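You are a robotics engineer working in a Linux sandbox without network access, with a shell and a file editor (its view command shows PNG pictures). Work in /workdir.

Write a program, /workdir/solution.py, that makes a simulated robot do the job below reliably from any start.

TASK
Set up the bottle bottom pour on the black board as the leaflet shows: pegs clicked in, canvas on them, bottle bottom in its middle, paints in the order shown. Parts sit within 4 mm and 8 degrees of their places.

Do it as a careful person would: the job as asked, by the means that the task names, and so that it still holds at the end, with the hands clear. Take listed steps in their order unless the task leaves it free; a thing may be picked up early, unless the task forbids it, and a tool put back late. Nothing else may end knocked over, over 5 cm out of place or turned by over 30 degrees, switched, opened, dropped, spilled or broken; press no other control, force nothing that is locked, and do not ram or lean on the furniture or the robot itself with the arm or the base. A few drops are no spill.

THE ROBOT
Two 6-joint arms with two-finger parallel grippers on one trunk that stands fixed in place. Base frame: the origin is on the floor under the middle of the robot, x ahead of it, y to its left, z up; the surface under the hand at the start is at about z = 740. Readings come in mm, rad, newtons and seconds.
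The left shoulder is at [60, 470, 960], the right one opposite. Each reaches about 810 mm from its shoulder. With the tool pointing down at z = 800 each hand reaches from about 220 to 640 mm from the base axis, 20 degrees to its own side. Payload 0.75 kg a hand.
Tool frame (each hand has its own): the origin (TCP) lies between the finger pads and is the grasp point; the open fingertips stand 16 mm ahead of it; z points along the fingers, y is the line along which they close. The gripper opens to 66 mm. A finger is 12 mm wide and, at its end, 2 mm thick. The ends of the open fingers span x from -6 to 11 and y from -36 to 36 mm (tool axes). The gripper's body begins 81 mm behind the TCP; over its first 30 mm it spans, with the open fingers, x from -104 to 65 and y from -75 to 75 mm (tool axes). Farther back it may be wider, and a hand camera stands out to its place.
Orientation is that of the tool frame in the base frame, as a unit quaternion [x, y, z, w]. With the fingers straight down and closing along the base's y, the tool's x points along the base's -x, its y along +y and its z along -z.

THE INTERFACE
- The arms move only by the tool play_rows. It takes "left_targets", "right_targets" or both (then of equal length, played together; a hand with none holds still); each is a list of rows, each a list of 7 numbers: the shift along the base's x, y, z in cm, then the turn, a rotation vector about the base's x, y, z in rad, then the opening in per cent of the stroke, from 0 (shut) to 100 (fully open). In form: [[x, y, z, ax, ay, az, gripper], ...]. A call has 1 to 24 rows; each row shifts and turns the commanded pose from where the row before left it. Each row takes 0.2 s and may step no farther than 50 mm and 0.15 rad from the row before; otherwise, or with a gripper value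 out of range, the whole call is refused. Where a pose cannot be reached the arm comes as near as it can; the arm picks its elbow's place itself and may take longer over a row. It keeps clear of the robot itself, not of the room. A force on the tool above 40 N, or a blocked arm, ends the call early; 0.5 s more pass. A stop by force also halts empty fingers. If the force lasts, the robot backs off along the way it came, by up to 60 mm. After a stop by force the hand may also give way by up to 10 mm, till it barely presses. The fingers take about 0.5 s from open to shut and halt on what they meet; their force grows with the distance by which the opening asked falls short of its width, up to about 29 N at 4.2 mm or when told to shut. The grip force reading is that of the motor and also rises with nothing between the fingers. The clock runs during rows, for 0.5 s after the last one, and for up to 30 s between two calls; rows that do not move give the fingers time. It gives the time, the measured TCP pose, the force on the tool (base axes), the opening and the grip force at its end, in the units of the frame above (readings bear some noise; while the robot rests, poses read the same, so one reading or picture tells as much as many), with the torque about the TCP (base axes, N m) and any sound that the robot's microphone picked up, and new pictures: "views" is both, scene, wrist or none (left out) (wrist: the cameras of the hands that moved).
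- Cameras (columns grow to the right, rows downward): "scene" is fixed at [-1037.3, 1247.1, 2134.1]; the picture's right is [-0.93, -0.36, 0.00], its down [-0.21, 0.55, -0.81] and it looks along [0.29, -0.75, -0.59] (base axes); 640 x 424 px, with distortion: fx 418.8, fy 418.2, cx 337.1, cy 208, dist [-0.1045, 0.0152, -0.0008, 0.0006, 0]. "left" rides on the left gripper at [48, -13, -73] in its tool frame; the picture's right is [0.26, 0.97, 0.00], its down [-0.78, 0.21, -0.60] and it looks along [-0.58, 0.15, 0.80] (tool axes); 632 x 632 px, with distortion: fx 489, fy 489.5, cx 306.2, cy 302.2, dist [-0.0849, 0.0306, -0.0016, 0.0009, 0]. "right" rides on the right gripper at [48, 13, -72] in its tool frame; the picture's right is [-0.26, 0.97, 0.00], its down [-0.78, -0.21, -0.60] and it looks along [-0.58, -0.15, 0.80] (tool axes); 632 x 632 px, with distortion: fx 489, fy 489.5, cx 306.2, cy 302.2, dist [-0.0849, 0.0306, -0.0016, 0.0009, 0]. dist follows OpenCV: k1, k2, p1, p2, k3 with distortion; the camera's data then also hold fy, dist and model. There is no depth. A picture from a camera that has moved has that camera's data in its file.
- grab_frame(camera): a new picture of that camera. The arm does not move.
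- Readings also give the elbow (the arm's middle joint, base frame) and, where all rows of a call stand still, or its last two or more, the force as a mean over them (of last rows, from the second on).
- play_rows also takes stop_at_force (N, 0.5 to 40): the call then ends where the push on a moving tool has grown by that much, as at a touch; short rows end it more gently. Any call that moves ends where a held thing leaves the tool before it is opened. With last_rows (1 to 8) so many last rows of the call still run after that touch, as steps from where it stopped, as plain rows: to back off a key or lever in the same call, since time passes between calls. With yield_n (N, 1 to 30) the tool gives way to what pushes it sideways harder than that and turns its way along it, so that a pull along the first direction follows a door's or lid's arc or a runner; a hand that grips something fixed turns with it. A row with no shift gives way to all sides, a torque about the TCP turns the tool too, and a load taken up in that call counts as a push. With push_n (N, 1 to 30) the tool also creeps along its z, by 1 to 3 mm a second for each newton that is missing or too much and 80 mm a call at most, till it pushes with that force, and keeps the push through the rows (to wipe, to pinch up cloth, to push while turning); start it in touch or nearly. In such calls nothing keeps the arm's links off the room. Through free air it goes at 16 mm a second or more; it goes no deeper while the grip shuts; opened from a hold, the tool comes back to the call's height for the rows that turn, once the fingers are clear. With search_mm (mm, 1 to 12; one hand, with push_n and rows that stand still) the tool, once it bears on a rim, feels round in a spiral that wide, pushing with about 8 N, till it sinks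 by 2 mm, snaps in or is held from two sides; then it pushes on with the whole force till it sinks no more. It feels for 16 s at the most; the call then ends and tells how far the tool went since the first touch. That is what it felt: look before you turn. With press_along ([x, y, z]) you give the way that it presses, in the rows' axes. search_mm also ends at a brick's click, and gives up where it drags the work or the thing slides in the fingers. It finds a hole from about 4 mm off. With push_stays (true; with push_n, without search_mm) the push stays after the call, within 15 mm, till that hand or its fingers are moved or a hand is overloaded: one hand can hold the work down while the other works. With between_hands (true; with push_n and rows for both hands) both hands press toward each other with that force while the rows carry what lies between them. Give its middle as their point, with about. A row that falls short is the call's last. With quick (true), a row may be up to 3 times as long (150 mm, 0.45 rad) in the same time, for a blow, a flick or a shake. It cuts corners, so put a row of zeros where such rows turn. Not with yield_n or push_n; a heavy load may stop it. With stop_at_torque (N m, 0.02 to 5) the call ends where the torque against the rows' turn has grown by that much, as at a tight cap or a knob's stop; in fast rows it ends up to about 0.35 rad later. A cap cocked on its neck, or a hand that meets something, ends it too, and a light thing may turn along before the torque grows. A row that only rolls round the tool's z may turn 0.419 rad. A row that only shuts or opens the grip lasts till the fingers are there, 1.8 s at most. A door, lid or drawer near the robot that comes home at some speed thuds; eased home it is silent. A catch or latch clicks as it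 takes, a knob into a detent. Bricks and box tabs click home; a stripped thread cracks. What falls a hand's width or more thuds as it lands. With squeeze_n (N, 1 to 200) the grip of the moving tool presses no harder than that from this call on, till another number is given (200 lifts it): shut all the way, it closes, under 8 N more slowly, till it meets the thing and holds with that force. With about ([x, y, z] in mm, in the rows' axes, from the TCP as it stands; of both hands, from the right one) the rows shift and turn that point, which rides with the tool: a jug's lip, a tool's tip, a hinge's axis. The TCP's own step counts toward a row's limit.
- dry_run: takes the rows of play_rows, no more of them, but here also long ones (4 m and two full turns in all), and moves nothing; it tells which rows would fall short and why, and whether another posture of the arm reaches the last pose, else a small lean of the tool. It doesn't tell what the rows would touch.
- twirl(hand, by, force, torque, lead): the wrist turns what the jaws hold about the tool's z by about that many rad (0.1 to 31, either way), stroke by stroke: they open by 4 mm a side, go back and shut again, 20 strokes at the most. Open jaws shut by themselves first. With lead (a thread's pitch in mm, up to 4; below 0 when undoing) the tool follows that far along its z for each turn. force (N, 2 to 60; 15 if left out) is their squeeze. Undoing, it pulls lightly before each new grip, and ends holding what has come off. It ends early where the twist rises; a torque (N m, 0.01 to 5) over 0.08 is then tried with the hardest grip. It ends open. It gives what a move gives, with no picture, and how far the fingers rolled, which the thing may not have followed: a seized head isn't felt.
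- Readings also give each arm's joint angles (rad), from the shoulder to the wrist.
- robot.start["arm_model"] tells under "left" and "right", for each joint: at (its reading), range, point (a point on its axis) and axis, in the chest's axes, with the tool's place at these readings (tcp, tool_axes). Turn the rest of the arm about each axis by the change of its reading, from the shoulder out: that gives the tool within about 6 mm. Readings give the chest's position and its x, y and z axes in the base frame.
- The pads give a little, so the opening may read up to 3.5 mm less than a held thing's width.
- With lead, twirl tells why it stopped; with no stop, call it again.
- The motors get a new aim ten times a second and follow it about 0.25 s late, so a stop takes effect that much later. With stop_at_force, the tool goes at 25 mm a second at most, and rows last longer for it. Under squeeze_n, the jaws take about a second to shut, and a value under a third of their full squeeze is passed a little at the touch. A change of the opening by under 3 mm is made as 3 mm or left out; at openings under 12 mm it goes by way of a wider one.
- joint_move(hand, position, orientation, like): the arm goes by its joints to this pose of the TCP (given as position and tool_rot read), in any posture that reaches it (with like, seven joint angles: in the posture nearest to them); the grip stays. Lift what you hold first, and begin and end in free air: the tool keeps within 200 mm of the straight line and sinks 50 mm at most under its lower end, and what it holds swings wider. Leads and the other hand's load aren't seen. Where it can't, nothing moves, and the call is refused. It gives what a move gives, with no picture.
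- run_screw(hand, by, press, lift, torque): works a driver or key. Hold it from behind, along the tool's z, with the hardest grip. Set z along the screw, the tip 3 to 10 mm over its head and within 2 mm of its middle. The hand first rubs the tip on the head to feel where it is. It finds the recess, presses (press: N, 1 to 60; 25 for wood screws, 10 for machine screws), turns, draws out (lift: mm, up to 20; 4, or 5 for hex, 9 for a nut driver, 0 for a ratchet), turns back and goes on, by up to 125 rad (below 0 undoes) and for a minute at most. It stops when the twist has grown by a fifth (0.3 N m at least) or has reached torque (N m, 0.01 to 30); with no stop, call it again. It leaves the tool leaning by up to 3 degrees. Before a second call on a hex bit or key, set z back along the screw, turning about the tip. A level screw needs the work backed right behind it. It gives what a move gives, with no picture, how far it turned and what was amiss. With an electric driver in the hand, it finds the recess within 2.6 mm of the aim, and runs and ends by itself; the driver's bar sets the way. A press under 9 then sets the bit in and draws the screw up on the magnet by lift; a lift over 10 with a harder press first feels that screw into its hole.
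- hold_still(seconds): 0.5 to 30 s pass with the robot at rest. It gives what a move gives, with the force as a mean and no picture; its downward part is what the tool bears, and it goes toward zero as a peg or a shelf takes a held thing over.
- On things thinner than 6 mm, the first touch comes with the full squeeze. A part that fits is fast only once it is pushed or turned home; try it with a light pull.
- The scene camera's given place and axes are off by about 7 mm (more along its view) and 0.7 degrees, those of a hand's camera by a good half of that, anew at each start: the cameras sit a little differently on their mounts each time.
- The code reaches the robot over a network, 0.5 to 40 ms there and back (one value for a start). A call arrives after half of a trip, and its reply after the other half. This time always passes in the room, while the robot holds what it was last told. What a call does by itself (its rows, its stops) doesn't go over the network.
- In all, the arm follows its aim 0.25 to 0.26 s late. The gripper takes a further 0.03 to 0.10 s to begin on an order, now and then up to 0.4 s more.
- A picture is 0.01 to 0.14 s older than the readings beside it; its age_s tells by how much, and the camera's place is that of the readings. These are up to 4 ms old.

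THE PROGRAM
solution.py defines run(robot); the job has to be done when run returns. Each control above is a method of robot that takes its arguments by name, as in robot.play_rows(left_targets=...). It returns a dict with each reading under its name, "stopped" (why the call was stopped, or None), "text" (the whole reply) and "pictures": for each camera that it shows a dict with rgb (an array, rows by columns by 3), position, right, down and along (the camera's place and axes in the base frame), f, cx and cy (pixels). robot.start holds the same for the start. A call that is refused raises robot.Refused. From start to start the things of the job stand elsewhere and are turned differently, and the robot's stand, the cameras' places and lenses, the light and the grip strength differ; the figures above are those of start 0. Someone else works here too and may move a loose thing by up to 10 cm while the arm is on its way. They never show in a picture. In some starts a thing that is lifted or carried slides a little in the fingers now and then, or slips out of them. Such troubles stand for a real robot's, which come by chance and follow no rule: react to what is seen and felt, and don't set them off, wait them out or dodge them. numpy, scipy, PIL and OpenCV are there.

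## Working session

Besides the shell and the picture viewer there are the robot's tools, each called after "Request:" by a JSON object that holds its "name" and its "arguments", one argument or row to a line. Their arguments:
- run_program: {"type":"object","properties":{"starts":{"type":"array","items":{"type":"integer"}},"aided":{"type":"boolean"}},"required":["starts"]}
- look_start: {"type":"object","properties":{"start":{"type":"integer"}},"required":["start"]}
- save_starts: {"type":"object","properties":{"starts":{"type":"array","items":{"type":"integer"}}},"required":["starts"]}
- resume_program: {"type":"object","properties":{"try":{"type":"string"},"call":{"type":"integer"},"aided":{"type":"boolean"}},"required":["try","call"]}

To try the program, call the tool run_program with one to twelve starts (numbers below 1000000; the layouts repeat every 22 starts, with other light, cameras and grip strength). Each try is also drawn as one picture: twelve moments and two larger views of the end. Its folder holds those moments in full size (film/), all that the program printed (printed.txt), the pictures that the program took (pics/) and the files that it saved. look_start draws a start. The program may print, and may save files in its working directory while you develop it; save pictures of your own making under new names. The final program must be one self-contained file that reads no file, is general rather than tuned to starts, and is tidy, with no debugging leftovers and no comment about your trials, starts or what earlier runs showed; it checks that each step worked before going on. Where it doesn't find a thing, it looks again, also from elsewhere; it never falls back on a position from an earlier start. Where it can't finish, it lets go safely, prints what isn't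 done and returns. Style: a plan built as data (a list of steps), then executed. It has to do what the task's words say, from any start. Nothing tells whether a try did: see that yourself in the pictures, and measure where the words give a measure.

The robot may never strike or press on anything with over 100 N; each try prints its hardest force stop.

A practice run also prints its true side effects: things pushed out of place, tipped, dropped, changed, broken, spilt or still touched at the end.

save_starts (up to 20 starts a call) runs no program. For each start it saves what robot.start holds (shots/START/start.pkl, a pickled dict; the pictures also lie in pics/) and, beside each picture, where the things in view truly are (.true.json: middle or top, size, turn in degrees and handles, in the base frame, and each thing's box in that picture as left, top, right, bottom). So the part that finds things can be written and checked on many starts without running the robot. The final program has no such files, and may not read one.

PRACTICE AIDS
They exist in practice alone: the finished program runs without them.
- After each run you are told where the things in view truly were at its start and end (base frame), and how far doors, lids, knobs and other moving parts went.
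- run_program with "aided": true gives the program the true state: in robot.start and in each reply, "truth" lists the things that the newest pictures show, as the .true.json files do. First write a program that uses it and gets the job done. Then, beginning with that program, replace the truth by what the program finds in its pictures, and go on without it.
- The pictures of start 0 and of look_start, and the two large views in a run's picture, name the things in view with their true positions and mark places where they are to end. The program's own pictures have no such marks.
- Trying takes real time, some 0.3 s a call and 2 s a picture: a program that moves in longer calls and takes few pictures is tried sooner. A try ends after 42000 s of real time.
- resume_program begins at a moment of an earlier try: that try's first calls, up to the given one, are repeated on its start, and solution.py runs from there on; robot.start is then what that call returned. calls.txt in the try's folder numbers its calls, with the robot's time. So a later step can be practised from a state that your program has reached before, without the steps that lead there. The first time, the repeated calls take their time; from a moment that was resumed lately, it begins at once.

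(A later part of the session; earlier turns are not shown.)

View /workdir/runs/002_start1/pics/000_scene.png

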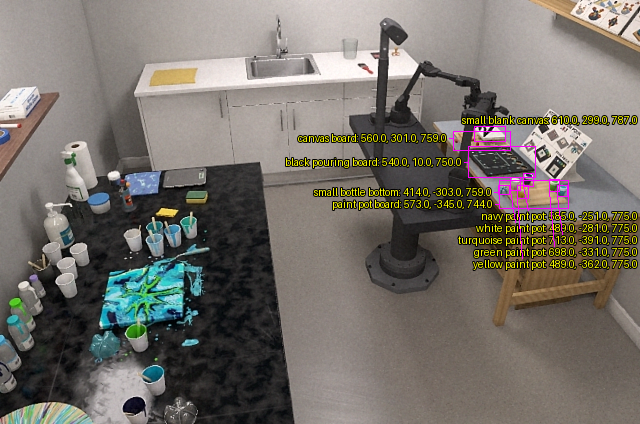

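View /workdir/runs/002_start1/pics/000_left.png

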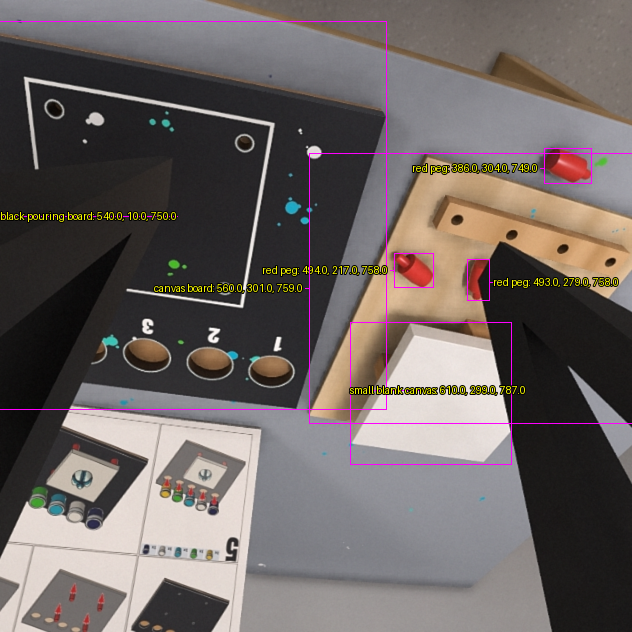

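View /workdir/runs/002_start1/pics/000_right.png

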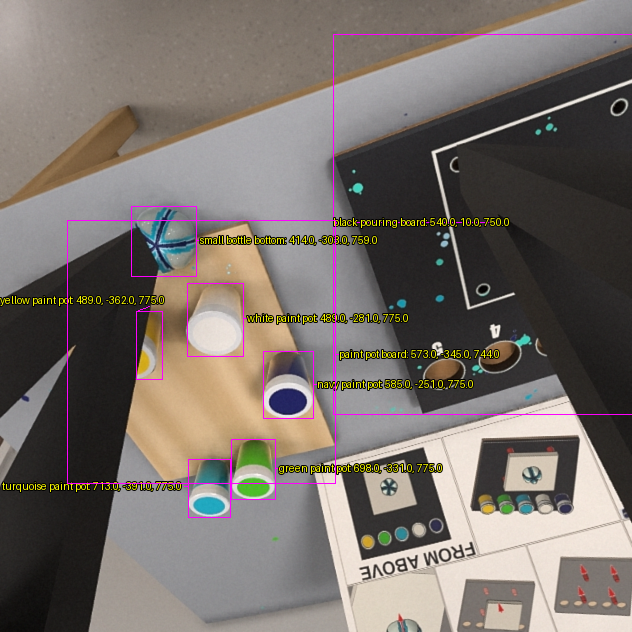

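```bash
cd /workdir; cat > tab.py <<'E'
import json,glob,pickle,sys
for s in range(22):
    seen={}
    for c in ('scene','left','right'):
        d=json.load(open(f'shots/{s}/pics/000_{c}.true.json'))
        for t in d['things']:
            seen[(t['name'],tuple(t['centre']))]=t
    st=pickle.load(open(f'shots/{s}/start.pkl','rb'))
    print('== start',s,st['left_position'],st['right_position'],st['pictures']['scene']['position'], st['chest position'])
    for k,t in sorted(seen.items()):
        print('   %-22s'%t['name'],t['centre'],t['size'],'yaw',t['yaw'],'tilt',t['tilt'],t['foot_top_z'],{a:b for a,b in t.items() if a not in('name','centre','size','yaw','tilt','foot_top_z','box')} or '')
E
python3 tab.py | sed 's/\.0//g'
```

```text
== start 0 [354.2, -6.7, 955.1] [359.1, -381.2, 1015.3] [-1037.3  1247.1  2134.1] [0.2, -0.1, 959.9]
   black pouring board    [436, -47, 750] [300, 300, 21] yaw -91 tilt 0 [740, 761] 
   canvas board           [445, 252, 759] [220, 300, 39] yaw -91 tilt 0 [740, 779] 
   green paint pot        [348, -350, 775] [47, 47, 52] yaw -91 tilt 0 [749, 801] 
   navy paint pot         [395, -517, 760] [47, 47, 52] yaw 4 tilt 83 [729, 792] 
   paint pot board        [448, -350, 744] [220, 300, 9] yaw -90 tilt 0 [740, 749] 
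   pouring leaflet        [786, -30, 873] [420, 193, 265] yaw -93 tilt 0 [740, 1005] 
   red peg                [384, 318, 758] [19, 19, 35] yaw -78 tilt 90 [749, 768] 
   red peg                [522, 125, 749] [19, 19, 35] yaw -108 tilt 90 [738, 761] 
   small blank canvas     [495, 250, 787] [150, 150, 17] yaw -91 tilt 0 [779, 796] 
   small bottle bottom    [338, -253, 762] [56, 57, 25] yaw -73 tilt 0 [749, 774] 
   turquoise paint pot    [583, -441, 775] [47, 47, 52] yaw 34 tilt 0 [749, 801] 
   white paint pot        [486, -294, 775] [47, 47, 52] yaw -133 tilt 0 [749, 801] 
   yellow paint pot       [499, -393, 775] [47, 47, 52] yaw 24 tilt 0 [749, 801] 
== start 1 [343.6, 86.9, 1013.7] [316.1, -160.8, 1042.2] [ -884.  -2348.1  2179.8] [0, -0, 959.9]
   black pouring board    [540, 10, 750] [300, 300, 21] yaw -88 tilt 0 [740, 761] 
   canvas board           [560, 301, 759] [220, 300, 39] yaw -92 tilt 0 [740, 779] 
   green paint pot        [698, -331, 775] [47, 47, 52] yaw 4 tilt 0 [749, 801] 
   navy paint pot         [585, -251, 775] [47, 47, 52] yaw -138 tilt 0 [749, 801] 
   paint pot board        [573, -345, 744] [220, 300, 9] yaw -92 tilt 0 [740, 749] 
   red peg                [386, 304, 749] [19, 19, 35] yaw 173 tilt 90 [738, 761] 
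   red peg                [493, 279, 758] [19, 19, 35] yaw 105 tilt 90 [747, 770] 
   red peg                [494, 217, 758] [19, 19, 35] yaw -27 tilt 90 [747, 770] 
   small blank canvas     [610, 299, 787] [150, 150, 17] yaw -92 tilt 0 [779, 796] 
   small bottle bottom    [414, -303, 759] [56, 57, 25] yaw 0 tilt 15 [740, 779] 
   turquoise paint pot    [713, -391, 775] [47, 47, 52] yaw -143 tilt 0 [749, 801] 
   white paint pot        [489, -281, 775] [47, 47, 52] yaw 163 tilt 0 [749, 801] 
   yellow paint pot       [489, -362, 775] [47, 47, 52] yaw -89 tilt 0 [749, 801] 
== start 2 [344.9, 81.2, 1043.2] [436.2, -334.9, 1019.5] [  55.6 1267.6 1389. ] [-0.1, 0.1, 959.9]
   black pouring board    [462, -64, 750] [300, 300, 21] yaw -88 tilt 0 [740, 761] 
   canvas board           [435, 262, 759] [220, 300, 39] yaw -85 tilt 0 [740, 779] 
   green paint pot        [521, -270, 775] [47, 47, 52] yaw -18 tilt 0 [749, 801] 
   navy paint pot         [339, -426, 775] [47, 47, 52] yaw 176 tilt 0 [749, 801] 
   paint pot board        [448, -350, 744] [220, 300, 9] yaw -90 tilt 0 [740, 749] 
   red peg                [296, 250, 758] [19, 19, 35] yaw 21 tilt 90 [747, 770] 
   red peg                [354, 260, 759] [19, 19, 35] yaw 5 tilt 90 [748, 769] 
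   red peg                [442, 367, 759] [19, 19, 35] yaw -58 tilt 90 [748, 770] 
   red peg                [527, 138, 749] [19, 19, 35] yaw -95 tilt 90 [738, 761] 
   small blank canvas     [485, 267, 787] [150, 150, 17] yaw -85 tilt 0 [779, 796] 
   small bottle bottom    [303, -292, 762] [56, 57, 25] yaw -152 tilt 0 [749, 774] 
   turquoise paint pot    [382, -260, 775] [47, 47, 52] yaw 4 tilt 0 [749, 801] 
   white paint pot        [448, -300, 775] [47, 47, 52] yaw -90 tilt 0 [749, 801] 
   yellow paint pot       [654, -455, 760] [47, 47, 52] yaw -68 tilt 83 [729, 792] 
== start 3 [351.8, 41.1, 984.9] [447.3, -336.2, 1045] [ -75.1 1289.  1363.1] [0.1, -0.2, 959.9]
   black pouring board    [453, -63, 750] [300, 300, 21] yaw -88 tilt 0 [740, 761] 
   canvas board           [467, 246, 759] [220, 300, 39] yaw -89 tilt 0 [740, 779] 
   green paint pot        [532, -306, 775] [47, 47, 52] yaw -75 tilt 0 [749, 801] 
   navy paint pot         [631, -346, 761] [47, 47, 52] yaw -62 tilt 83 [725, 797] 
   paint pot board        [435, -380, 744] [220, 300, 9] yaw -85 tilt 0 [740, 749] 
   pouring leaflet        [753, -78, 873] [420, 193, 265] yaw -96 tilt 0 [740, 1005] 
   red peg                [331, 101, 749] [19, 19, 35] yaw 56 tilt 90 [736, 763] 
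   red peg                [334, 379, 749] [19, 19, 35] yaw 61 tilt 90 [736, 763] 
   red peg                [379, 185, 758] [19, 19, 35] yaw 14 tilt 90 [747, 770] 
   red peg                [401, 280, 758] [19, 19, 35] yaw 153 tilt 90 [749, 768] 
   small blank canvas     [517, 247, 787] [150, 150, 17] yaw -89 tilt 0 [779, 796] 
   small bottle bottom    [347, -362, 762] [56, 57, 25] yaw 101 tilt 0 [749, 774] 
   white paint pot        [521, -423, 775] [47, 47, 52] yaw -165 tilt 0 [749, 801] 
   yellow paint pot       [399, -444, 775] [47, 47, 52] yaw 33 tilt 0 [749, 801] 
== start 4 [287, 44.1, 1058.3] [451.3, -386.2, 992.3] [ -808.5 -1343.4  2273.1] [-0, 0.1, 960]
   black pouring board    [454, -14, 750] [300, 300, 21] yaw -93 tilt 0 [740, 761] 
   green paint pot        [653, -325, 760] [47, 47, 52] yaw -115 tilt 83 [729, 792] 
   navy paint pot         [652, -422, 761] [47, 47, 52] yaw 111 tilt 83 [729, 793] 
   paint pot board        [456, -349, 744] [220, 300, 9] yaw -89 tilt 0 [740, 749] 
   red peg                [291, 255, 758] [19, 19, 35] yaw 89 tilt 90 [747, 770] 
   red peg                [363, 239, 758] [19, 19, 35] yaw 116 tilt 90 [747, 770] 
   red peg                [375, 290, 758] [19, 19, 35] yaw 13 tilt 90 [747, 770] 
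   red peg                [424, 236, 758] [19, 19, 35] yaw 50 tilt 90 [747, 770] 
   small blank canvas     [487, 336, 787] [150, 150, 17] yaw -94 tilt 0 [779, 796] 
   small bottle bottom    [329, -284, 762] [56, 57, 25] yaw 135 tilt 0 [749, 774] 
   turquoise paint pot    [261, -397, 760] [47, 47, 52] yaw -96 tilt 85 [729, 791] 
   white paint pot        [478, -306, 775] [47, 47, 52] yaw 60 tilt 0 [749, 801] 
   yellow paint pot       [456, -399, 775] [47, 47, 52] yaw -89 tilt 0 [749, 801] 
== start 5 [348.7, 63.5, 1006.8] [364.1, -270.5, 1082] [ -143.3 -1645.1  1985.2] [-0, -0.1, 960]
   black pouring board    [456, -67, 750] [300, 300, 21] yaw 2 tilt 0 [740, 761] 
   canvas board           [440, 245, 759] [220, 300, 39] yaw -90 tilt 0 [740, 779] 
   green paint pot        [586, -273, 775] [47, 47, 52] yaw -70 tilt 0 [749, 801] 
   navy paint pot         [493, -369, 775] [47, 47, 52] yaw -157 tilt 0 [749, 801] 
   paint pot board        [448, -350, 744] [220, 300, 9] yaw -90 tilt 0 [740, 749] 
   red peg                [369, 235, 759] [19, 19, 35] yaw -165 tilt 90 [746, 771] 
   red peg                [377, 159, 758] [19, 19, 35] yaw 21 tilt 90 [747, 770] 
   small blank canvas     [490, 245, 787] [150, 150, 17] yaw -90 tilt 0 [779, 796] 
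   small bottle bottom    [332, -324, 762] [56, 57, 25] yaw -171 tilt 0 [749, 774] 
   turquoise paint pot    [375, -435, 775] [47, 47, 52] yaw -9 tilt 0 [749, 801] 
   white paint pot        [586, -456, 775] [47, 47, 52] yaw 172 tilt 0 [749, 801] 
   yellow paint pot       [455, -447, 775] [47, 47, 52] yaw 25 tilt 0 [749, 801] 
== start 6 [317, 158.2, 1032.2] [322.2, -147.2, 1040.1] [ -13.4  939.7 2129.6] [-0, 0.2, 960]
   black pouring board    [503, 40, 750] [300, 300, 21] yaw -85 tilt 0 [740, 761] 
   canvas board           [498, 350, 759] [220, 300, 39] yaw -90 tilt 0 [740, 779] 
   green paint pot        [496, -289, 775] [47, 47, 52] yaw 61 tilt 0 [749, 801] 
   navy paint pot         [643, -407, 761] [47, 47, 52] yaw -10 tilt 83 [725, 797] 
   paint pot board        [498, -250, 744] [220, 300, 9] yaw -90 tilt 0 [740, 749] 
   red peg                [375, 447, 758] [19, 19, 35] yaw -60 tilt 90 [747, 770] 
   red peg                [418, 419, 759] [19, 19, 35] yaw 29 tilt 90 [746, 772] 
   red peg                [445, 231, 755] [19, 19, 35] yaw -130 tilt 118 [737, 773] 
   red peg                [515, 471, 751] [19, 19, 35] yaw 14 tilt 100 [737, 764] 
   small blank canvas     [548, 350, 787] [150, 150, 17] yaw -90 tilt 0 [779, 796] 
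   small bottle bottom    [531, -375, 759] [56, 57, 25] yaw 174 tilt 13 [739, 778] 
   turquoise paint pot    [375, -281, 775] [47, 47, 52] yaw -70 tilt 0 [749, 801] 
   white paint pot        [628, -273, 775] [47, 47, 52] yaw 121 tilt 0 [749, 801] 
   yellow paint pot       [457, -414, 761] [47, 47, 52] yaw -143 tilt 83 [732, 790] 
== start 7 [282.4, 68.2, 1075.2] [370.4, -194.2, 1012.8] [  98.5  867.9 2120.5] [-0.1, -0.1, 960.1]
   black pouring board    [474, 14, 750] [300, 300, 21] yaw -88 tilt 0 [740, 761] 
   green paint pot        [557, -264, 775] [47, 47, 52] yaw -4 tilt 0 [749, 801] 
   navy paint pot         [426, -460, 760] [47, 47, 52] yaw -168 tilt 83 [724, 796] 
   paint pot board        [493, -299, 744] [220, 300, 9] yaw -89 tilt 0 [740, 749] 
   red peg                [369, 243, 758] [19, 19, 35] yaw -14 tilt 90 [747, 770] 
   red peg                [442, 406, 758] [19, 19, 35] yaw -108 tilt 90 [747, 770] 
   red peg                [447, 229, 758] [19, 19, 35] yaw 10 tilt 90 [747, 770] 
   red peg                [544, 427, 755] [19, 19, 35] yaw 124 tilt 118 [737, 773] 
   small blank canvas     [556, 309, 787] [150, 150, 17] yaw -89 tilt 0 [779, 796] 
   small bottle bottom    [382, -285, 762] [56, 57, 25] yaw -3 tilt 0 [749, 774] 
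   turquoise paint pot    [596, -456, 760] [47, 47, 52] yaw -29 tilt 83 [729, 792] 
   white paint pot        [492, -335, 775] [47, 47, 52] yaw -60 tilt 0 [749, 801] 
   yellow paint pot       [691, -273, 760] [47, 47, 52] yaw -95 tilt 83 [724, 796] 
== start 8 [331.3, 124.2, 1003] [329.9, -127.8, 1053.1] [ 108.1  620.2 2301.1] [-0.1, -0.1, 959.9]
   black pouring board    [498, 50, 750] [300, 300, 21] yaw -90 tilt 0 [740, 761] 
   canvas board           [489, 376, 759] [220, 300, 39] yaw -86 tilt 0 [740, 779] 
   green paint pot        [606, -198, 775] [47, 47, 52] yaw 138 tilt 0 [749, 801] 
   navy paint pot         [652, -402, 760] [47, 47, 52] yaw -19 tilt 83 [729, 792] 
   paint pot board        [500, -257, 744] [220, 300, 9] yaw -86 tilt 0 [740, 749] 
   red peg                [353, 239, 757] [19, 19, 35] yaw -97 tilt 180 [740, 775] 
   red peg                [410, 365, 758] [19, 19, 35] yaw 68 tilt 90 [747, 770] 
   red peg                [418, 318, 758] [19, 19, 35] yaw 28 tilt 90 [747, 770] 
   red peg                [579, 258, 750] [19, 19, 35] yaw -78 tilt 90 [739, 761] 
   small blank canvas     [539, 380, 787] [150, 150, 17] yaw -86 tilt 0 [779, 796] 
   small bottle bottom    [336, -210, 759] [56, 57, 25] yaw -93 tilt 15 [739, 779] 
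   turquoise paint pot    [579, -339, 775] [47, 47, 52] yaw -87 tilt 0 [749, 801] 
   white paint pot        [499, -164, 775] [47, 47, 52] yaw -37 tilt 0 [749, 801] 
   yellow paint pot       [499, -259, 775] [47, 47, 52] yaw -169 tilt 0 [749, 801] 
== start 9 [341.2, 96.8, 1042.3] [368.5, -197.8, 995.9] [-544.4 1162.7 1944.5] [0, -0, 960]
   black pouring board    [450, -2, 750] [300, 300, 21] yaw -89 tilt 0 [740, 761] 
   canvas board           [504, 345, 759] [220, 300, 39] yaw -88 tilt 0 [740, 779] 
   green paint pot        [367, -215, 775] [47, 47, 52] yaw 35 tilt 0 [749, 801] 
   navy paint pot         [652, -354, 760] [47, 47, 52] yaw -97 tilt 83 [729, 792] 
   paint pot board        [448, -300, 744] [220, 300, 9] yaw -90 tilt 0 [740, 749] 
   red peg                [338, 262, 757] [19, 19, 35] yaw -142 tilt 180 [740, 775] 
   red peg                [338, 459, 749] [19, 19, 35] yaw 81 tilt 90 [738, 761] 
   red peg                [365, 375, 758] [19, 19, 35] yaw -23 tilt 90 [749, 768] 
   red peg                [577, 191, 749] [19, 19, 35] yaw 58 tilt 90 [738, 761] 
   small blank canvas     [554, 347, 787] [150, 150, 17] yaw -88 tilt 0 [779, 796] 
   small bottle bottom    [281, -208, 758] [56, 57, 25] yaw -61 tilt 12 [738, 778] 
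   turquoise paint pot    [327, -328, 775] [47, 47, 52] yaw 76 tilt 0 [749, 801] 
   white paint pot        [459, -465, 760] [47, 47, 52] yaw -2 tilt 83 [729, 792] 
   yellow paint pot       [503, -327, 775] [47, 47, 52] yaw 112 tilt 0 [749, 801] 
== start 10 [341.6, 92.6, 981.9] [312.3, -167, 1044.2] [ 132.2  904.3 2021.8] [-0.3, -0.2, 960.1]
   black pouring board    [446, -7, 750] [300, 300, 21] yaw -94 tilt 0 [740, 761] 
   canvas board           [442, 312, 759] [220, 300, 39] yaw -93 tilt 0 [740, 779] 
   green paint pot        [581, -249, 775] [47, 47, 52] yaw -64 tilt 0 [749, 801] 
   navy paint pot         [456, -395, 775] [47, 47, 52] yaw 0 tilt 0 [749, 801] 
   paint pot board        [448, -298, 744] [220, 300, 9] yaw -88 tilt 0 [740, 749] 
   red peg                [261, 378, 749] [19, 19, 35] yaw 176 tilt 90 [736, 763] 
   red peg                [296, 303, 758] [19, 19, 35] yaw -28 tilt 90 [749, 768] 
   red peg                [363, 208, 758] [19, 19, 35] yaw -40 tilt 90 [749, 768] 
   red peg                [506, 411, 758] [19, 19, 35] yaw -90 tilt 90 [749, 768] 
   small blank canvas     [492, 309, 787] [150, 150, 17] yaw -93 tilt 0 [779, 796] 
   small bottle bottom    [380, -228, 762] [56, 57, 25] yaw 147 tilt 0 [749, 774] 
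   turquoise paint pot    [539, -454, 760] [47, 47, 52] yaw 24 tilt 83 [729, 792] 
   white paint pot        [477, -224, 775] [47, 47, 52] yaw 170 tilt 0 [749, 801] 
   yellow paint pot       [373, -341, 775] [47, 47, 52] yaw -100 tilt 0 [749, 801] 
== start 11 [390.1, 149.4, 957] [362.1, -209.1, 1049.1] [  -1.8 1390.7 1402.2] [-0, -0.1, 959.8]
   black pouring board    [421, 64, 750] [300, 300, 21] yaw -91 tilt 0 [740, 761] 
   canvas board           [448, 353, 759] [220, 300, 39] yaw -87 tilt 0 [740, 779] 
   green paint pot        [491, -301, 775] [47, 47, 52] yaw 25 tilt 0 [749, 801] 
   navy paint pot         [434, -396, 761] [47, 47, 52] yaw -70 tilt 83 [734, 788] 
   paint pot board        [459, -230, 744] [220, 300, 9] yaw -85 tilt 0 [740, 749] 
   pouring leaflet        [785, 11, 873] [420, 193, 265] yaw -103 tilt 0 [740, 1005] 
   red peg                [281, 345, 749] [19, 19, 35] yaw 176 tilt 90 [738, 761] 
   red peg                [307, 491, 749] [19, 19, 35] yaw 125 tilt 90 [738, 761] 
   red peg                [360, 444, 758] [19, 19, 35] yaw -86 tilt 90 [747, 770] 
   red peg                [374, 295, 758] [19, 19, 35] yaw -1 tilt 90 [747, 770] 
   small blank canvas     [498, 355, 787] [150, 150, 17] yaw -87 tilt 0 [779, 796] 
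   small bottle bottom    [318, -167, 762] [56, 57, 25] yaw 127 tilt 0 [749, 774] 
   turquoise paint pot    [319, -308, 775] [47, 47, 52] yaw -61 tilt 0 [749, 801] 
   white paint pot        [571, -288, 775] [47, 47, 52] yaw 163 tilt 0 [749, 801] 
   yellow paint pot       [467, -216, 775] [47, 47, 52] yaw 151 tilt 0 [749, 801] 
== start 12 [270.6, 105, 1066.2] [366, -202.7, 979.9] [  50.1 1165.5 1744.1] [-0.1, 0.1, 960]
   black pouring board    [448, 0, 750] [300, 300, 21] yaw -90 tilt 0 [740, 761] 
   canvas board           [448, 300, 759] [220, 300, 39] yaw -90 tilt 0 [740, 779] 
   green paint pot        [509, -220, 775] [47, 47, 52] yaw 116 tilt 0 [749, 801] 
   navy paint pot         [533, -298, 775] [47, 47, 52] yaw 84 tilt 0 [749, 801] 
   paint pot board        [448, -300, 744] [220, 300, 9] yaw -90 tilt 0 [740, 749] 
   red peg                [266, 428, 750] [19, 19, 35] yaw 150 tilt 90 [736, 763] 
   red peg                [279, 348, 750] [19, 19, 35] yaw -155 tilt 90 [739, 761] 
   red peg                [310, 162, 749] [19, 19, 35] yaw 81 tilt 90 [738, 761] 
   red peg                [356, 450, 749] [19, 19, 35] yaw 111 tilt 90 [738, 761] 
   small blank canvas     [498, 300, 787] [150, 150, 17] yaw -90 tilt 0 [779, 796] 
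   small bottle bottom    [305, -274, 762] [56, 57, 25] yaw -6 tilt 0 [749, 774] 
   turquoise paint pot    [303, -386, 775] [47, 47, 52] yaw -118 tilt 0 [749, 801] 
   white paint pot        [431, -198, 775] [47, 47, 52] yaw 85 tilt 0 [749, 801] 
   yellow paint pot       [645, -198, 760] [47, 47, 52] yaw -62 tilt 83 [729, 792] 
== start 13 [287.9, 40.6, 1075.9] [364.2, -204.9, 1022.5] [   8.4  650.5 2238. ] [0.1, -0.1, 960.1]
   black pouring board    [448, -50, 750] [300, 300, 21] yaw -90 tilt 0 [740, 761] 
   canvas board           [442, 286, 759] [220, 300, 39] yaw -93 tilt 0 [740, 779] 
   green paint pot        [596, -245, 775] [47, 47, 52] yaw 92 tilt 0 [749, 801] 
   navy paint pot         [381, -277, 775] [47, 47, 52] yaw 93 tilt 0 [749, 801] 
   paint pot board        [448, -350, 744] [220, 300, 9] yaw -90 tilt 0 [740, 749] 
   pouring leaflet        [763, -143, 873] [420, 193, 265] yaw -94 tilt 0 [740, 1005] 
   red peg                [296, 237, 759] [19, 19, 35] yaw 142 tilt 90 [746, 771] 
   red peg                [300, 145, 750] [19, 19, 35] yaw -156 tilt 90 [740, 759] 
   red peg                [383, 136, 749] [19, 19, 35] yaw -54 tilt 90 [738, 761] 
   red peg                [455, 180, 758] [19, 19, 35] yaw 49 tilt 90 [747, 770] 
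   small blank canvas     [492, 283, 787] [150, 150, 17] yaw -93 tilt 0 [779, 796] 
   small bottle bottom    [306, -326, 762] [56, 57, 25] yaw -76 tilt 0 [749, 774] 
   turquoise paint pot    [336, -511, 760] [47, 47, 52] yaw -158 tilt 83 [729, 792] 
   white paint pot        [585, -429, 775] [47, 47, 52] yaw -161 tilt 0 [749, 801] 
   yellow paint pot       [535, -319, 775] [47, 47, 52] yaw -165 tilt 0 [749, 801] 
== start 14 [389, 153.9, 956.7] [267, -113.6, 1067.3] [ 215.3 1311.8 1263.8] [-0, -0, 960.1]
   black pouring board    [460, 33, 750] [300, 300, 21] yaw -91 tilt 0 [740, 761] 
   canvas board           [438, 358, 759] [220, 300, 39] yaw -91 tilt 0 [740, 779] 
   green paint pot        [340, -211, 775] [47, 47, 52] yaw 124 tilt 0 [749, 801] 
   navy paint pot         [582, -281, 775] [47, 47, 52] yaw 23 tilt 0 [749, 801] 
   paint pot board        [448, -250, 744] [220, 300, 9] yaw -90 tilt 0 [740, 749] 
   pouring leaflet        [750, 178, 873] [420, 193, 265] yaw -94 tilt 0 [740, 1005] 
   red peg                [362, 483, 749] [19, 19, 35] yaw 67 tilt 90 [736, 763] 
   red peg                [378, 274, 759] [19, 19, 35] yaw 29 tilt 90 [747, 770] 
   red peg                [546, 236, 751] [19, 19, 35] yaw -122 tilt 101 [736, 766] 
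   red peg                [608, 286, 749] [19, 19, 35] yaw -77 tilt 90 [738, 761] 
   small blank canvas     [488, 357, 787] [150, 150, 17] yaw -91 tilt 0 [779, 796] 
   small bottle bottom    [429, -290, 762] [56, 57, 25] yaw 105 tilt 0 [749, 774] 
   turquoise paint pot    [490, -177, 775] [47, 47, 52] yaw -49 tilt 0 [749, 801] 
   white paint pot        [448, -414, 760] [47, 47, 52] yaw -25 tilt 83 [729, 792] 
   yellow paint pot       [580, -398, 761] [47, 47, 52] yaw 24 tilt 83 [729, 793] 
== start 15 [282, 67.7, 1053.1] [362, -308.7, 989.4] [ -745.  -1418.8  2250.2] [0, 0.2, 960.1]
   black pouring board    [509, -52, 750] [300, 300, 21] yaw -94 tilt 0 [740, 761] 
   canvas board           [489, 262, 759] [220, 300, 39] yaw -99 tilt 0 [740, 779] 
   green paint pot        [581, -347, 775] [47, 47, 52] yaw -97 tilt 0 [749, 801] 
   navy paint pot         [356, -422, 775] [47, 47, 52] yaw -102 tilt 0 [749, 801] 
   paint pot board        [496, -371, 744] [220, 300, 9] yaw -83 tilt 0 [740, 749] 
   red peg                [344, 124, 750] [19, 19, 35] yaw 77 tilt 90 [737, 763] 
   red peg                [363, 368, 758] [19, 19, 35] yaw 31 tilt 90 [748, 769] 
   red peg                [444, 346, 758] [19, 19, 35] yaw 4 tilt 90 [747, 770] 
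   red peg                [489, 162, 758] [19, 19, 35] yaw -8 tilt 90 [747, 770] 
   small blank canvas     [538, 255, 787] [150, 150, 17] yaw -99 tilt 0 [779, 796] 
   small bottle bottom    [396, -332, 762] [56, 57, 25] yaw -63 tilt 0 [749, 774] 
   turquoise paint pot    [481, -280, 775] [47, 47, 52] yaw -154 tilt 0 [749, 801] 
   white paint pot        [509, -374, 775] [47, 47, 52] yaw 19 tilt 0 [749, 801] 
   yellow paint pot       [491, -464, 775] [47, 47, 52] yaw -154 tilt 0 [749, 801] 
== start 16 [289.8, 18.7, 1041.9] [423.2, -384.9, 1061.6] [ -978.4 -2117.9  1941.3] [0, 0, 959.9]
   black pouring board    [456, -99, 750] [300, 300, 21] yaw 83 tilt 0 [740, 761] 
   canvas board           [436, 249, 759] [220, 300, 39] yaw -90 tilt 0 [740, 779] 
   green paint pot        [570, -326, 775] [47, 47, 52] yaw 175 tilt 0 [749, 801] 
   navy paint pot         [450, -311, 775] [47, 47, 52] yaw -31 tilt 0 [749, 801] 
   paint pot board        [454, -402, 744] [220, 300, 9] yaw -94 tilt 0 [740, 749] 
   red peg                [332, 148, 758] [19, 19, 35] yaw 51 tilt 90 [748, 769] 
   red peg                [370, 256, 759] [19, 19, 35] yaw 54 tilt 90 [746, 772] 
   red peg                [380, 206, 758] [19, 19, 35] yaw 102 tilt 90 [747, 770] 
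   red peg                [482, 147, 759] [19, 19, 35] yaw 17 tilt 90 [747, 770] 
   small blank canvas     [486, 249, 787] [150, 150, 17] yaw -90 tilt 0 [779, 796] 
   small bottle bottom    [347, -369, 762] [56, 57, 25] yaw 179 tilt 0 [749, 774] 
   turquoise paint pot    [595, -512, 775] [47, 47, 52] yaw 85 tilt 0 [749, 801] 
   white paint pot        [437, -440, 775] [47, 47, 52] yaw -63 tilt 0 [749, 801] 
   yellow paint pot       [386, -565, 760] [47, 47, 52] yaw 177 tilt 83 [729, 792] 
== start 17 [289.8, 12.4, 1035.1] [375.2, -365, 983.9] [ -11.3 1191.8 1491. ] [0.2, -0.1, 959.9]
   black pouring board    [462, -91, 750] [300, 300, 21] yaw -93 tilt 0 [740, 761] 
   canvas board           [448, 200, 759] [220, 300, 39] yaw -90 tilt 0 [740, 779] 
   green paint pot        [528, -382, 775] [47, 47, 52] yaw -133 tilt 0 [749, 801] 
   navy paint pot         [596, -518, 775] [47, 47, 52] yaw 145 tilt 0 [749, 801] 
   paint pot board        [455, -413, 744] [220, 300, 9] yaw -89 tilt 0 [740, 749] 
   red peg                [299, 320, 749] [19, 19, 35] yaw -75 tilt 90 [739, 760] 
   red peg                [391, 130, 758] [19, 19, 35] yaw 91 tilt 90 [747, 770] 
   red peg                [433, 318, 751] [19, 19, 35] yaw 140 tilt 102 [736, 766] 
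   red peg                [629, 113, 749] [19, 19, 35] yaw 51 tilt 90 [738, 761] 
   small blank canvas     [498, 200, 787] [150, 150, 17] yaw -90 tilt 0 [779, 796] 
   small bottle bottom    [380, -311, 762] [56, 57, 25] yaw -75 tilt 0 [749, 774] 
   turquoise paint pot    [321, -489, 775] [47, 47, 52] yaw 127 tilt 0 [749, 801] 
   white paint pot        [454, -363, 775] [47, 47, 52] yaw -89 tilt 0 [749, 801] 
   yellow paint pot       [468, -565, 761] [47, 47, 52] yaw -179 tilt 83 [725, 797] 
== start 18 [344.5, 81.9, 997.7] [404.8, -274.5, 1046.5] [-212.6 1360.2 1410.8] [0.2, -0.2, 960]
   black pouring board    [528, -10, 750] [300, 300, 21] yaw -89 tilt 0 [740, 761] 
   canvas board           [551, 303, 759] [220, 300, 39] yaw -94 tilt 0 [740, 779] 
   green paint pot        [687, -252, 775] [47, 47, 52] yaw -148 tilt 0 [749, 801] 
   navy paint pot         [631, -376, 775] [47, 47, 52] yaw 53 tilt 0 [749, 801] 
   paint pot board        [564, -297, 744] [220, 300, 9] yaw -93 tilt 0 [740, 749] 
   red peg                [468, 328, 759] [19, 19, 35] yaw -41 tilt 90 [746, 771] 
   red peg                [473, 252, 759] [19, 19, 35] yaw 167 tilt 90 [746, 771] 
   red peg                [500, 430, 751] [19, 19, 35] yaw 34 tilt 98 [735, 766] 
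   red peg                [637, 195, 759] [19, 19, 35] yaw -158 tilt 90 [748, 769] 
   small blank canvas     [601, 299, 787] [150, 150, 17] yaw -94 tilt 0 [779, 796] 
   small bottle bottom    [463, -289, 762] [56, 57, 25] yaw -91 tilt 0 [749, 774] 
   turquoise paint pot    [414, -387, 775] [47, 47, 52] yaw -81 tilt 0 [749, 801] 
   white paint pot        [566, -264, 775] [47, 47, 52] yaw -36 tilt 0 [749, 801] 
   yellow paint pot       [561, -347, 775] [47, 47, 52] yaw -93 tilt 0 [749, 801] 
== start 19 [289, 29, 1043.6] [445.6, -403.7, 1003.6] [ -188.3 -1394.4  2312.6] [0.1, 0, 959.9]
   black pouring board    [448, -100, 750] [300, 300, 21] yaw -90 tilt 0 [740, 761] 
   canvas board           [449, 197, 759] [220, 300, 39] yaw -95 tilt 0 [740, 779] 
   green paint pot        [348, -317, 775] [47, 47, 52] yaw 47 tilt 0 [749, 801] 
   navy paint pot         [572, -423, 775] [47, 47, 52] yaw -52 tilt 0 [749, 801] 
   paint pot board        [448, -400, 744] [220, 300, 9] yaw -90 tilt 0 [740, 749] 
   red peg                [292, 64, 750] [19, 19, 35] yaw -39 tilt 90 [737, 762] 
   red peg                [372, 251, 758] [19, 19, 35] yaw 56 tilt 90 [749, 768] 
   red peg                [384, 127, 758] [19, 19, 35] yaw -12 tilt 90 [749, 768] 
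   red peg                [494, 415, 750] [19, 19, 35] yaw -101 tilt 90 [738, 761] 
   small blank canvas     [499, 192, 787] [150, 150, 17] yaw -95 tilt 0 [779, 796] 
   small bottle bottom    [283, -462, 758] [56, 57, 25] yaw 59 tilt 13 [738, 779] 
   turquoise paint pot    [437, -563, 760] [47, 47, 52] yaw 3 tilt 83 [729, 792] 
   white paint pot        [639, -297, 760] [47, 47, 52] yaw 95 tilt 83 [729, 792] 
   yellow paint pot       [460, -303, 775] [47, 47, 52] yaw -56 tilt 0 [749, 801] 
== start 20 [342.7, 90.1, 1044.2] [328.1, -133.6, 1005.5] [ -39.5 1380.2 1460.7] [0.1, -0.1, 960]
   black pouring board    [548, 50, 750] [300, 300, 21] yaw -90 tilt 0 [740, 761] 
   canvas board           [548, 350, 759] [220, 300, 39] yaw -90 tilt 0 [740, 779] 
   green paint pot        [471, -238, 775] [47, 47, 52] yaw 8 tilt 0 [749, 801] 
   navy paint pot         [694, -268, 775] [47, 47, 52] yaw -148 tilt 0 [749, 801] 
   paint pot board        [560, -247, 744] [220, 300, 9] yaw -88 tilt 0 [740, 749] 
   red peg                [407, 359, 758] [19, 19, 35] yaw 20 tilt 90 [749, 768] 
   red peg                [448, 225, 749] [19, 19, 35] yaw -132 tilt 90 [738, 761] 
   red peg                [461, 473, 750] [19, 19, 35] yaw 63 tilt 90 [739, 761] 
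   red peg                [719, 248, 749] [19, 19, 35] yaw -142 tilt 90 [738, 761] 
   small blank canvas     [598, 350, 787] [150, 150, 17] yaw -90 tilt 0 [779, 796] 
   small bottle bottom    [487, -157, 762] [56, 57, 25] yaw 29 tilt 0 [749, 774] 
   turquoise paint pot    [487, -414, 760] [47, 47, 52] yaw 23 tilt 83 [729, 792] 
   white paint pot        [556, -277, 775] [47, 47, 52] yaw 17 tilt 0 [749, 801] 
   yellow paint pot       [366, -355, 760] [47, 47, 52] yaw -92 tilt 86 [725, 795] 
== start 21 [335.7, 112, 1015.3] [298.6, -190.5, 1084.7] [ -935.8 -2022.3  2103.1] [0.2, 0.1, 959.9]
   black pouring board    [442, -54, 750] [300, 300, 21] yaw -92 tilt 0 [740, 761] 
   canvas board           [444, 270, 759] [220, 300, 39] yaw -98 tilt 0 [740, 779] 
   green paint pot        [560, -285, 775] [47, 47, 52] yaw -15 tilt 0 [749, 801] 
   navy paint pot         [634, -359, 760] [47, 47, 52] yaw 93 tilt 83 [729, 792] 
   paint pot board        [433, -344, 744] [220, 300, 9] yaw -90 tilt 0 [740, 749] 
   red peg                [305, 326, 758] [19, 19, 35] yaw 1 tilt 90 [747, 770] 
   red peg                [370, 183, 759] [19, 19, 35] yaw 86 tilt 90 [745, 772] 
   red peg                [397, 277, 758] [19, 19, 35] yaw 12 tilt 90 [747, 770] 
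   red peg                [399, 332, 758] [19, 19, 35] yaw 41 tilt 90 [747, 770] 
   small blank canvas     [494, 263, 787] [150, 150, 17] yaw -98 tilt 0 [779, 796] 
   small bottle bottom    [520, -448, 762] [56, 57, 25] yaw 88 tilt 0 [749, 774] 
   turquoise paint pot    [422, -504, 760] [47, 47, 52] yaw -179 tilt 83 [729, 792] 
   white paint pot        [461, -271, 775] [47, 47, 52] yaw 72 tilt 0 [749, 801] 
   yellow paint pot       [365, -322, 775] [47, 47, 52] yaw 113 tilt 0 [749, 801] 
```

```bash
cd /workdir; mkdir -p v; cat > mont.py <<'E'
import cv2,sys,numpy as np
def mont(files,out,cols=3,scale=1.0,rot=False):
    ims=[]
    for f in files:
        im=cv2.imread(f)
        if rot: im=cv2.rotate(im,cv2.ROTATE_180)
        if scale!=1: im=cv2.resize(im,None,fx=scale,fy=scale,interpolation=cv2.INTER_AREA if scale<1 else cv2.INTER_CUBIC)
        im=im.copy(); cv2.putText(im,'/'.join(f.split('/')[-3:]).replace('/pics',''),(4,14),0,0.45,(0,255,255),1)
        ims.append(im)
    h=max(i.shape[0] for i in ims); w=max(i.shape[1] for i in ims)
    rows=(len(ims)+cols-1)//cols
    o=np.zeros((rows*h,cols*w,3),np.uint8)
    for k,i in enumerate(ims):
        o[k//cols*h:k//cols*h+i.shape[0],k%cols*w:k%cols*w+i.shape[1]]=i
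    cv2.imwrite(out,o)
if __name__=='__main__':
    mont(sys.argv[4:],sys.argv[1],int(sys.argv[2]),float(sys.argv[3]))
E
python3 -c "
from mont import mont
mont([f'shots/{s}/pics/000_left.png' for s in (2,3,4,5,6,7)],'v/a.png',3,1,True)
mont([f'shots/{s}/pics/000_right.png' for s in (2,3,4,5,6,7)],'v/b.png',3,1,True)
"
```

```text
(no output)
```

View /workdir/v/a.png

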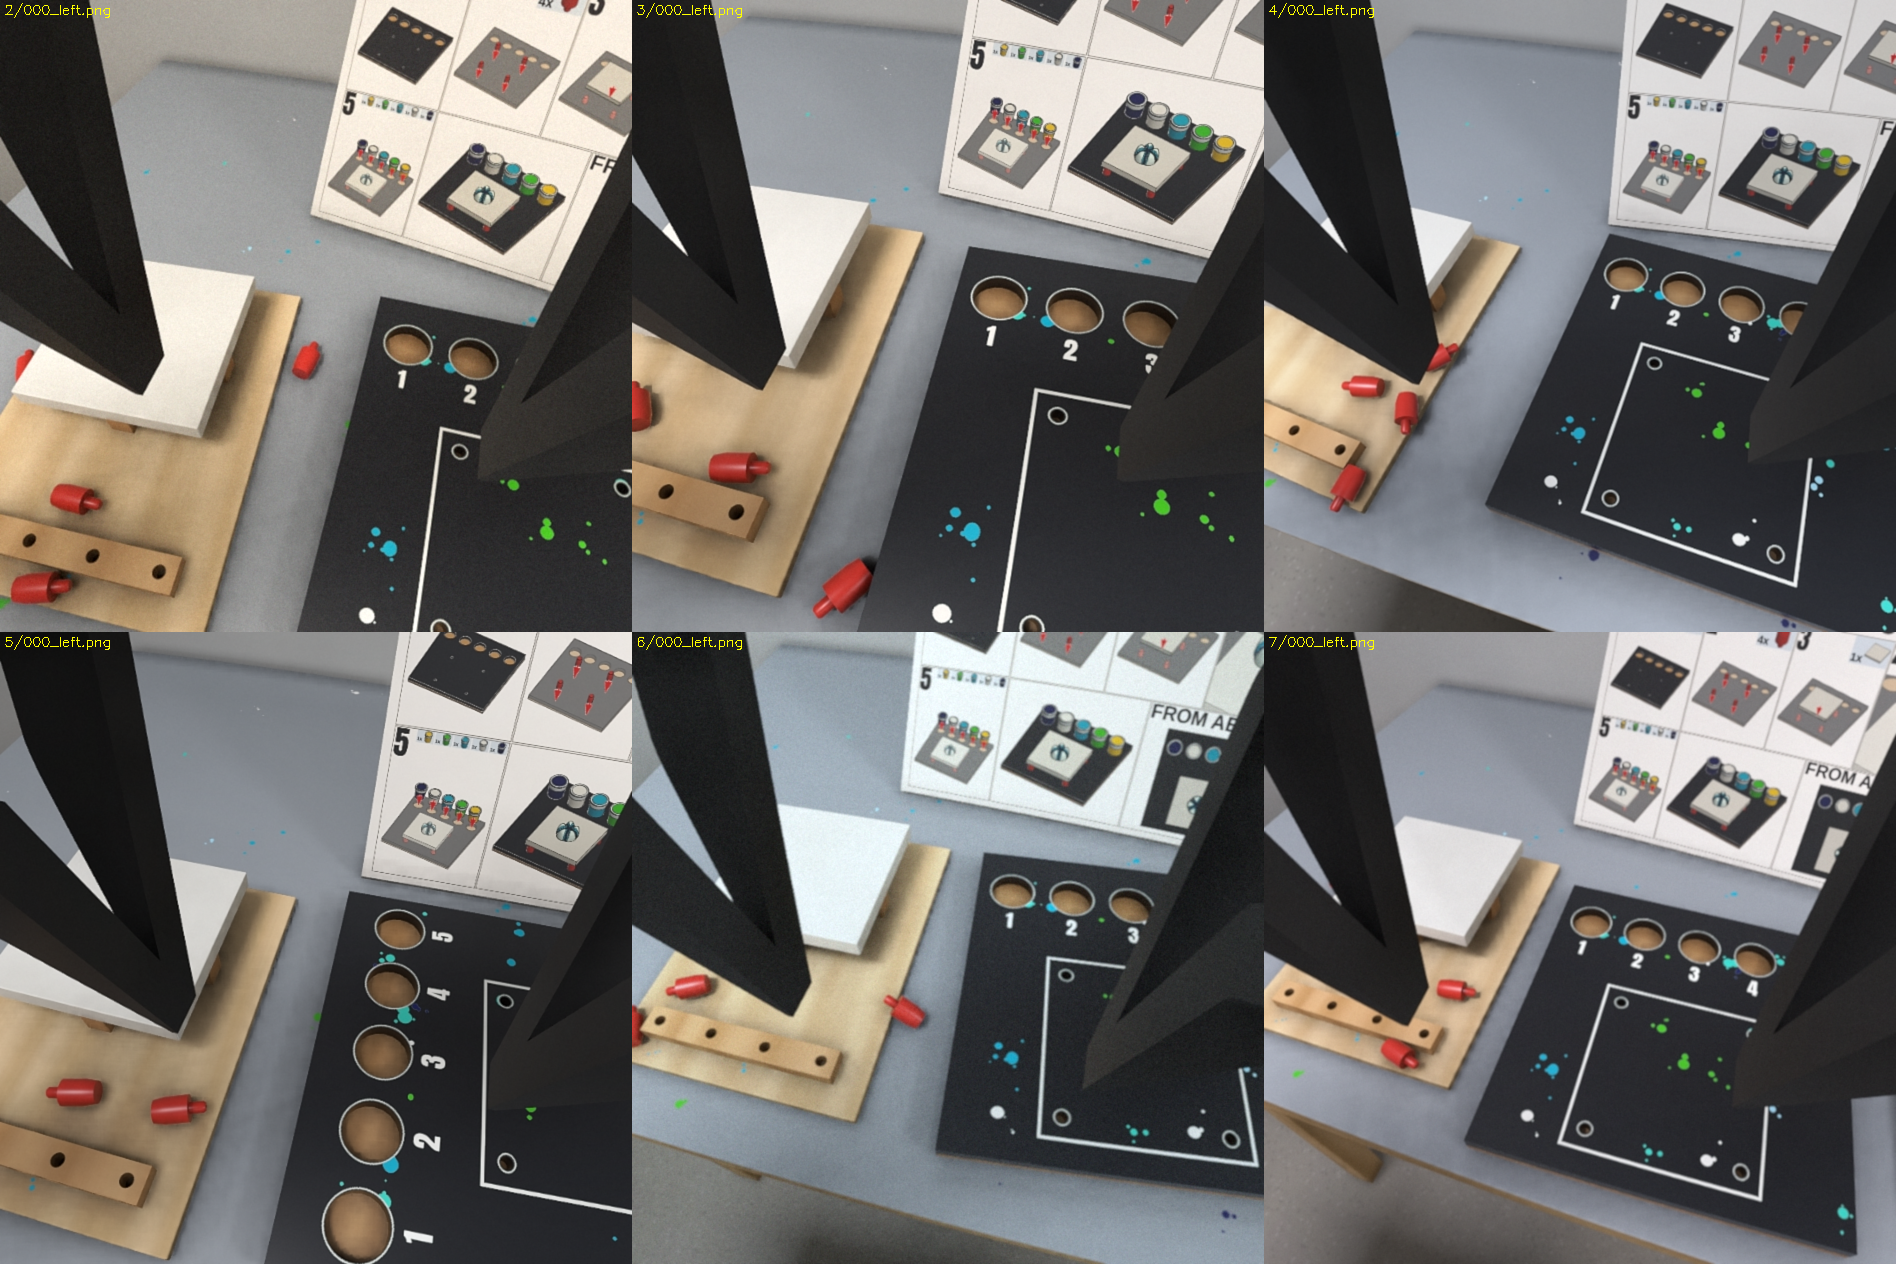

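View /workdir/v/b.png

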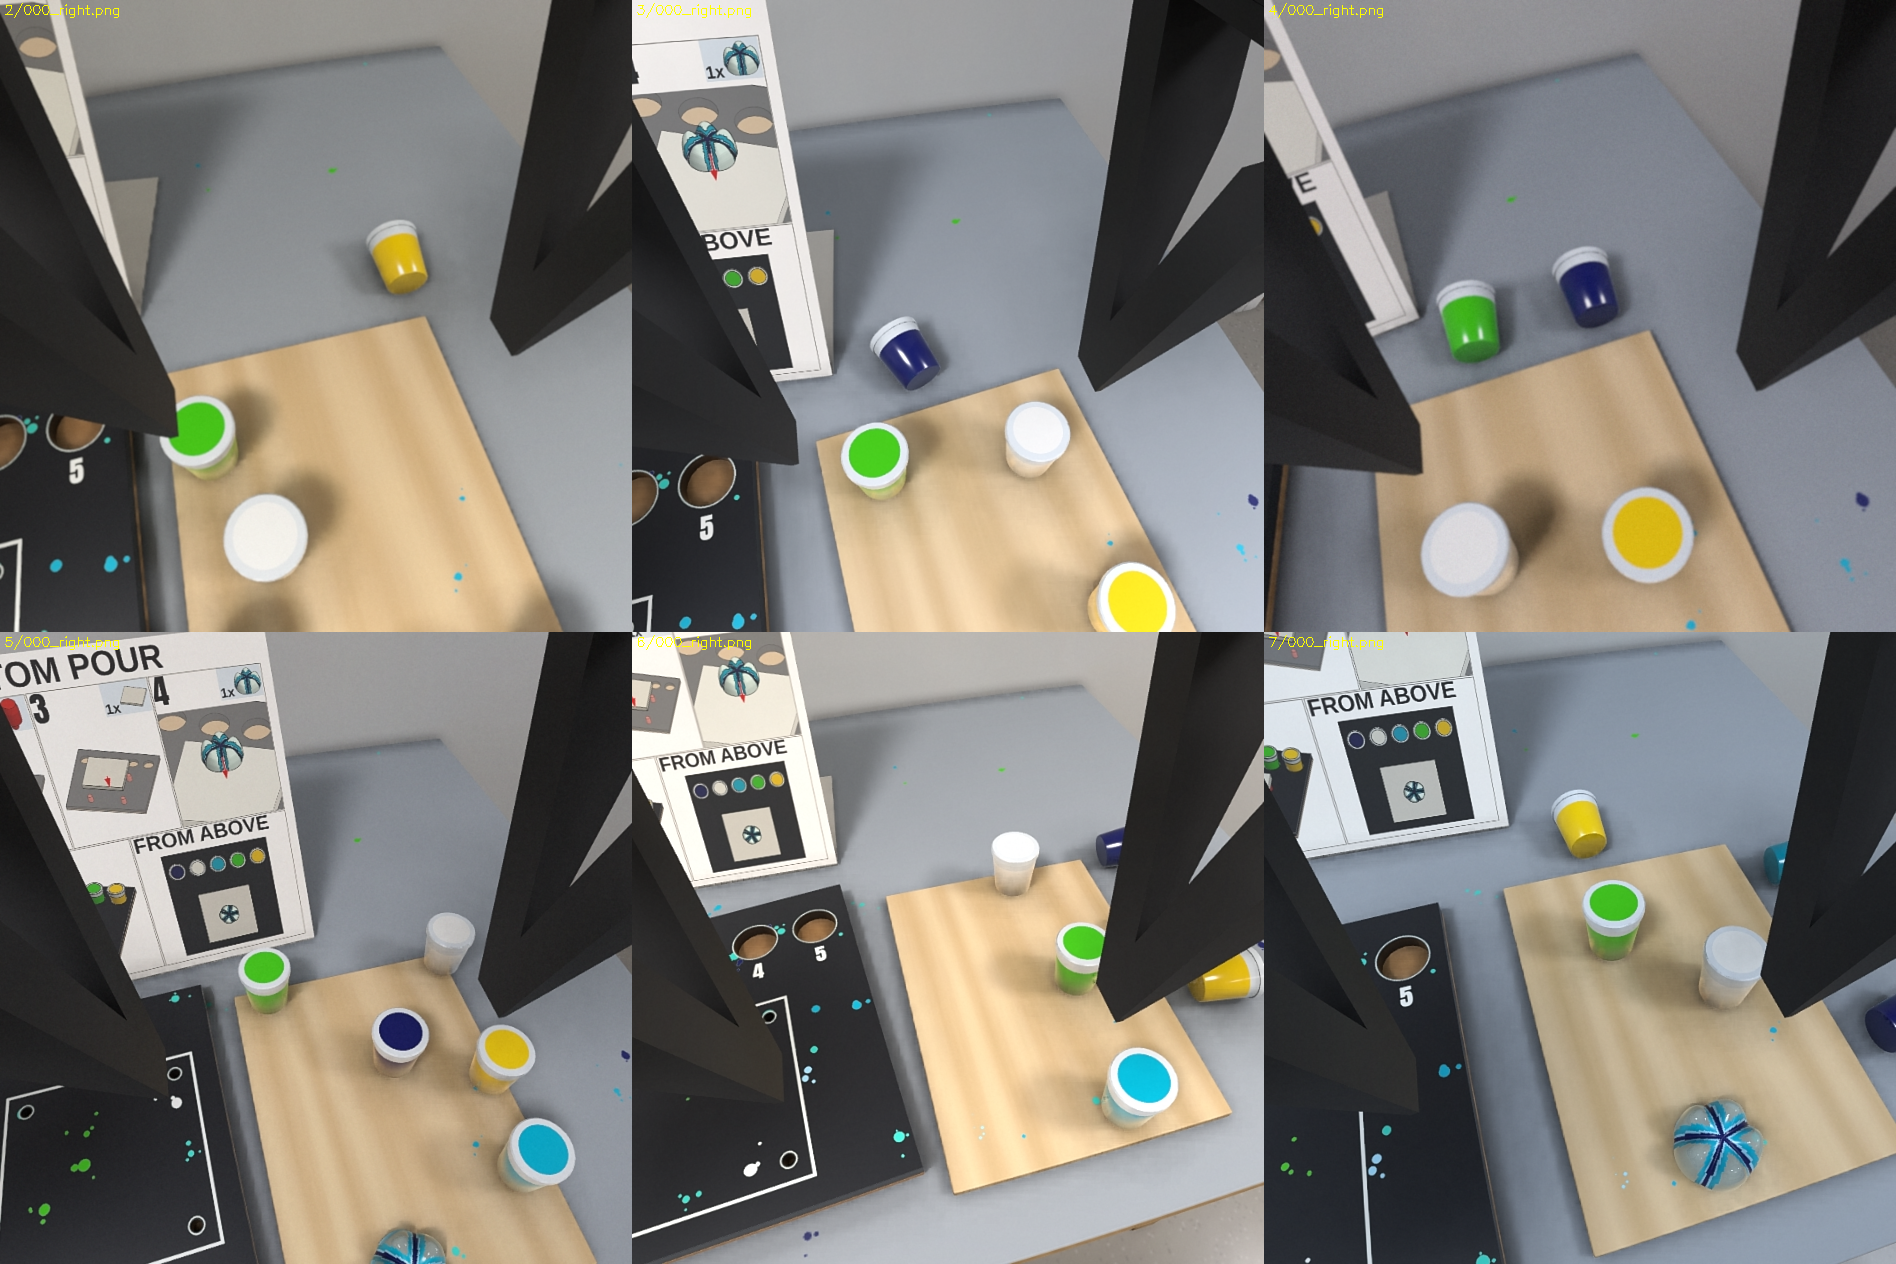

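```bash
cd /workdir; python3 -c "
from mont import mont
mont([f'shots/{s}/pics/000_left.png' for s in range(8,22)],'v/a.png',5,0.62,True)
mont([f'shots/{s}/pics/000_right.png' for s in range(8,22)],'v/b.png',5,0.62,True)
"
```

```text
(no output)
```

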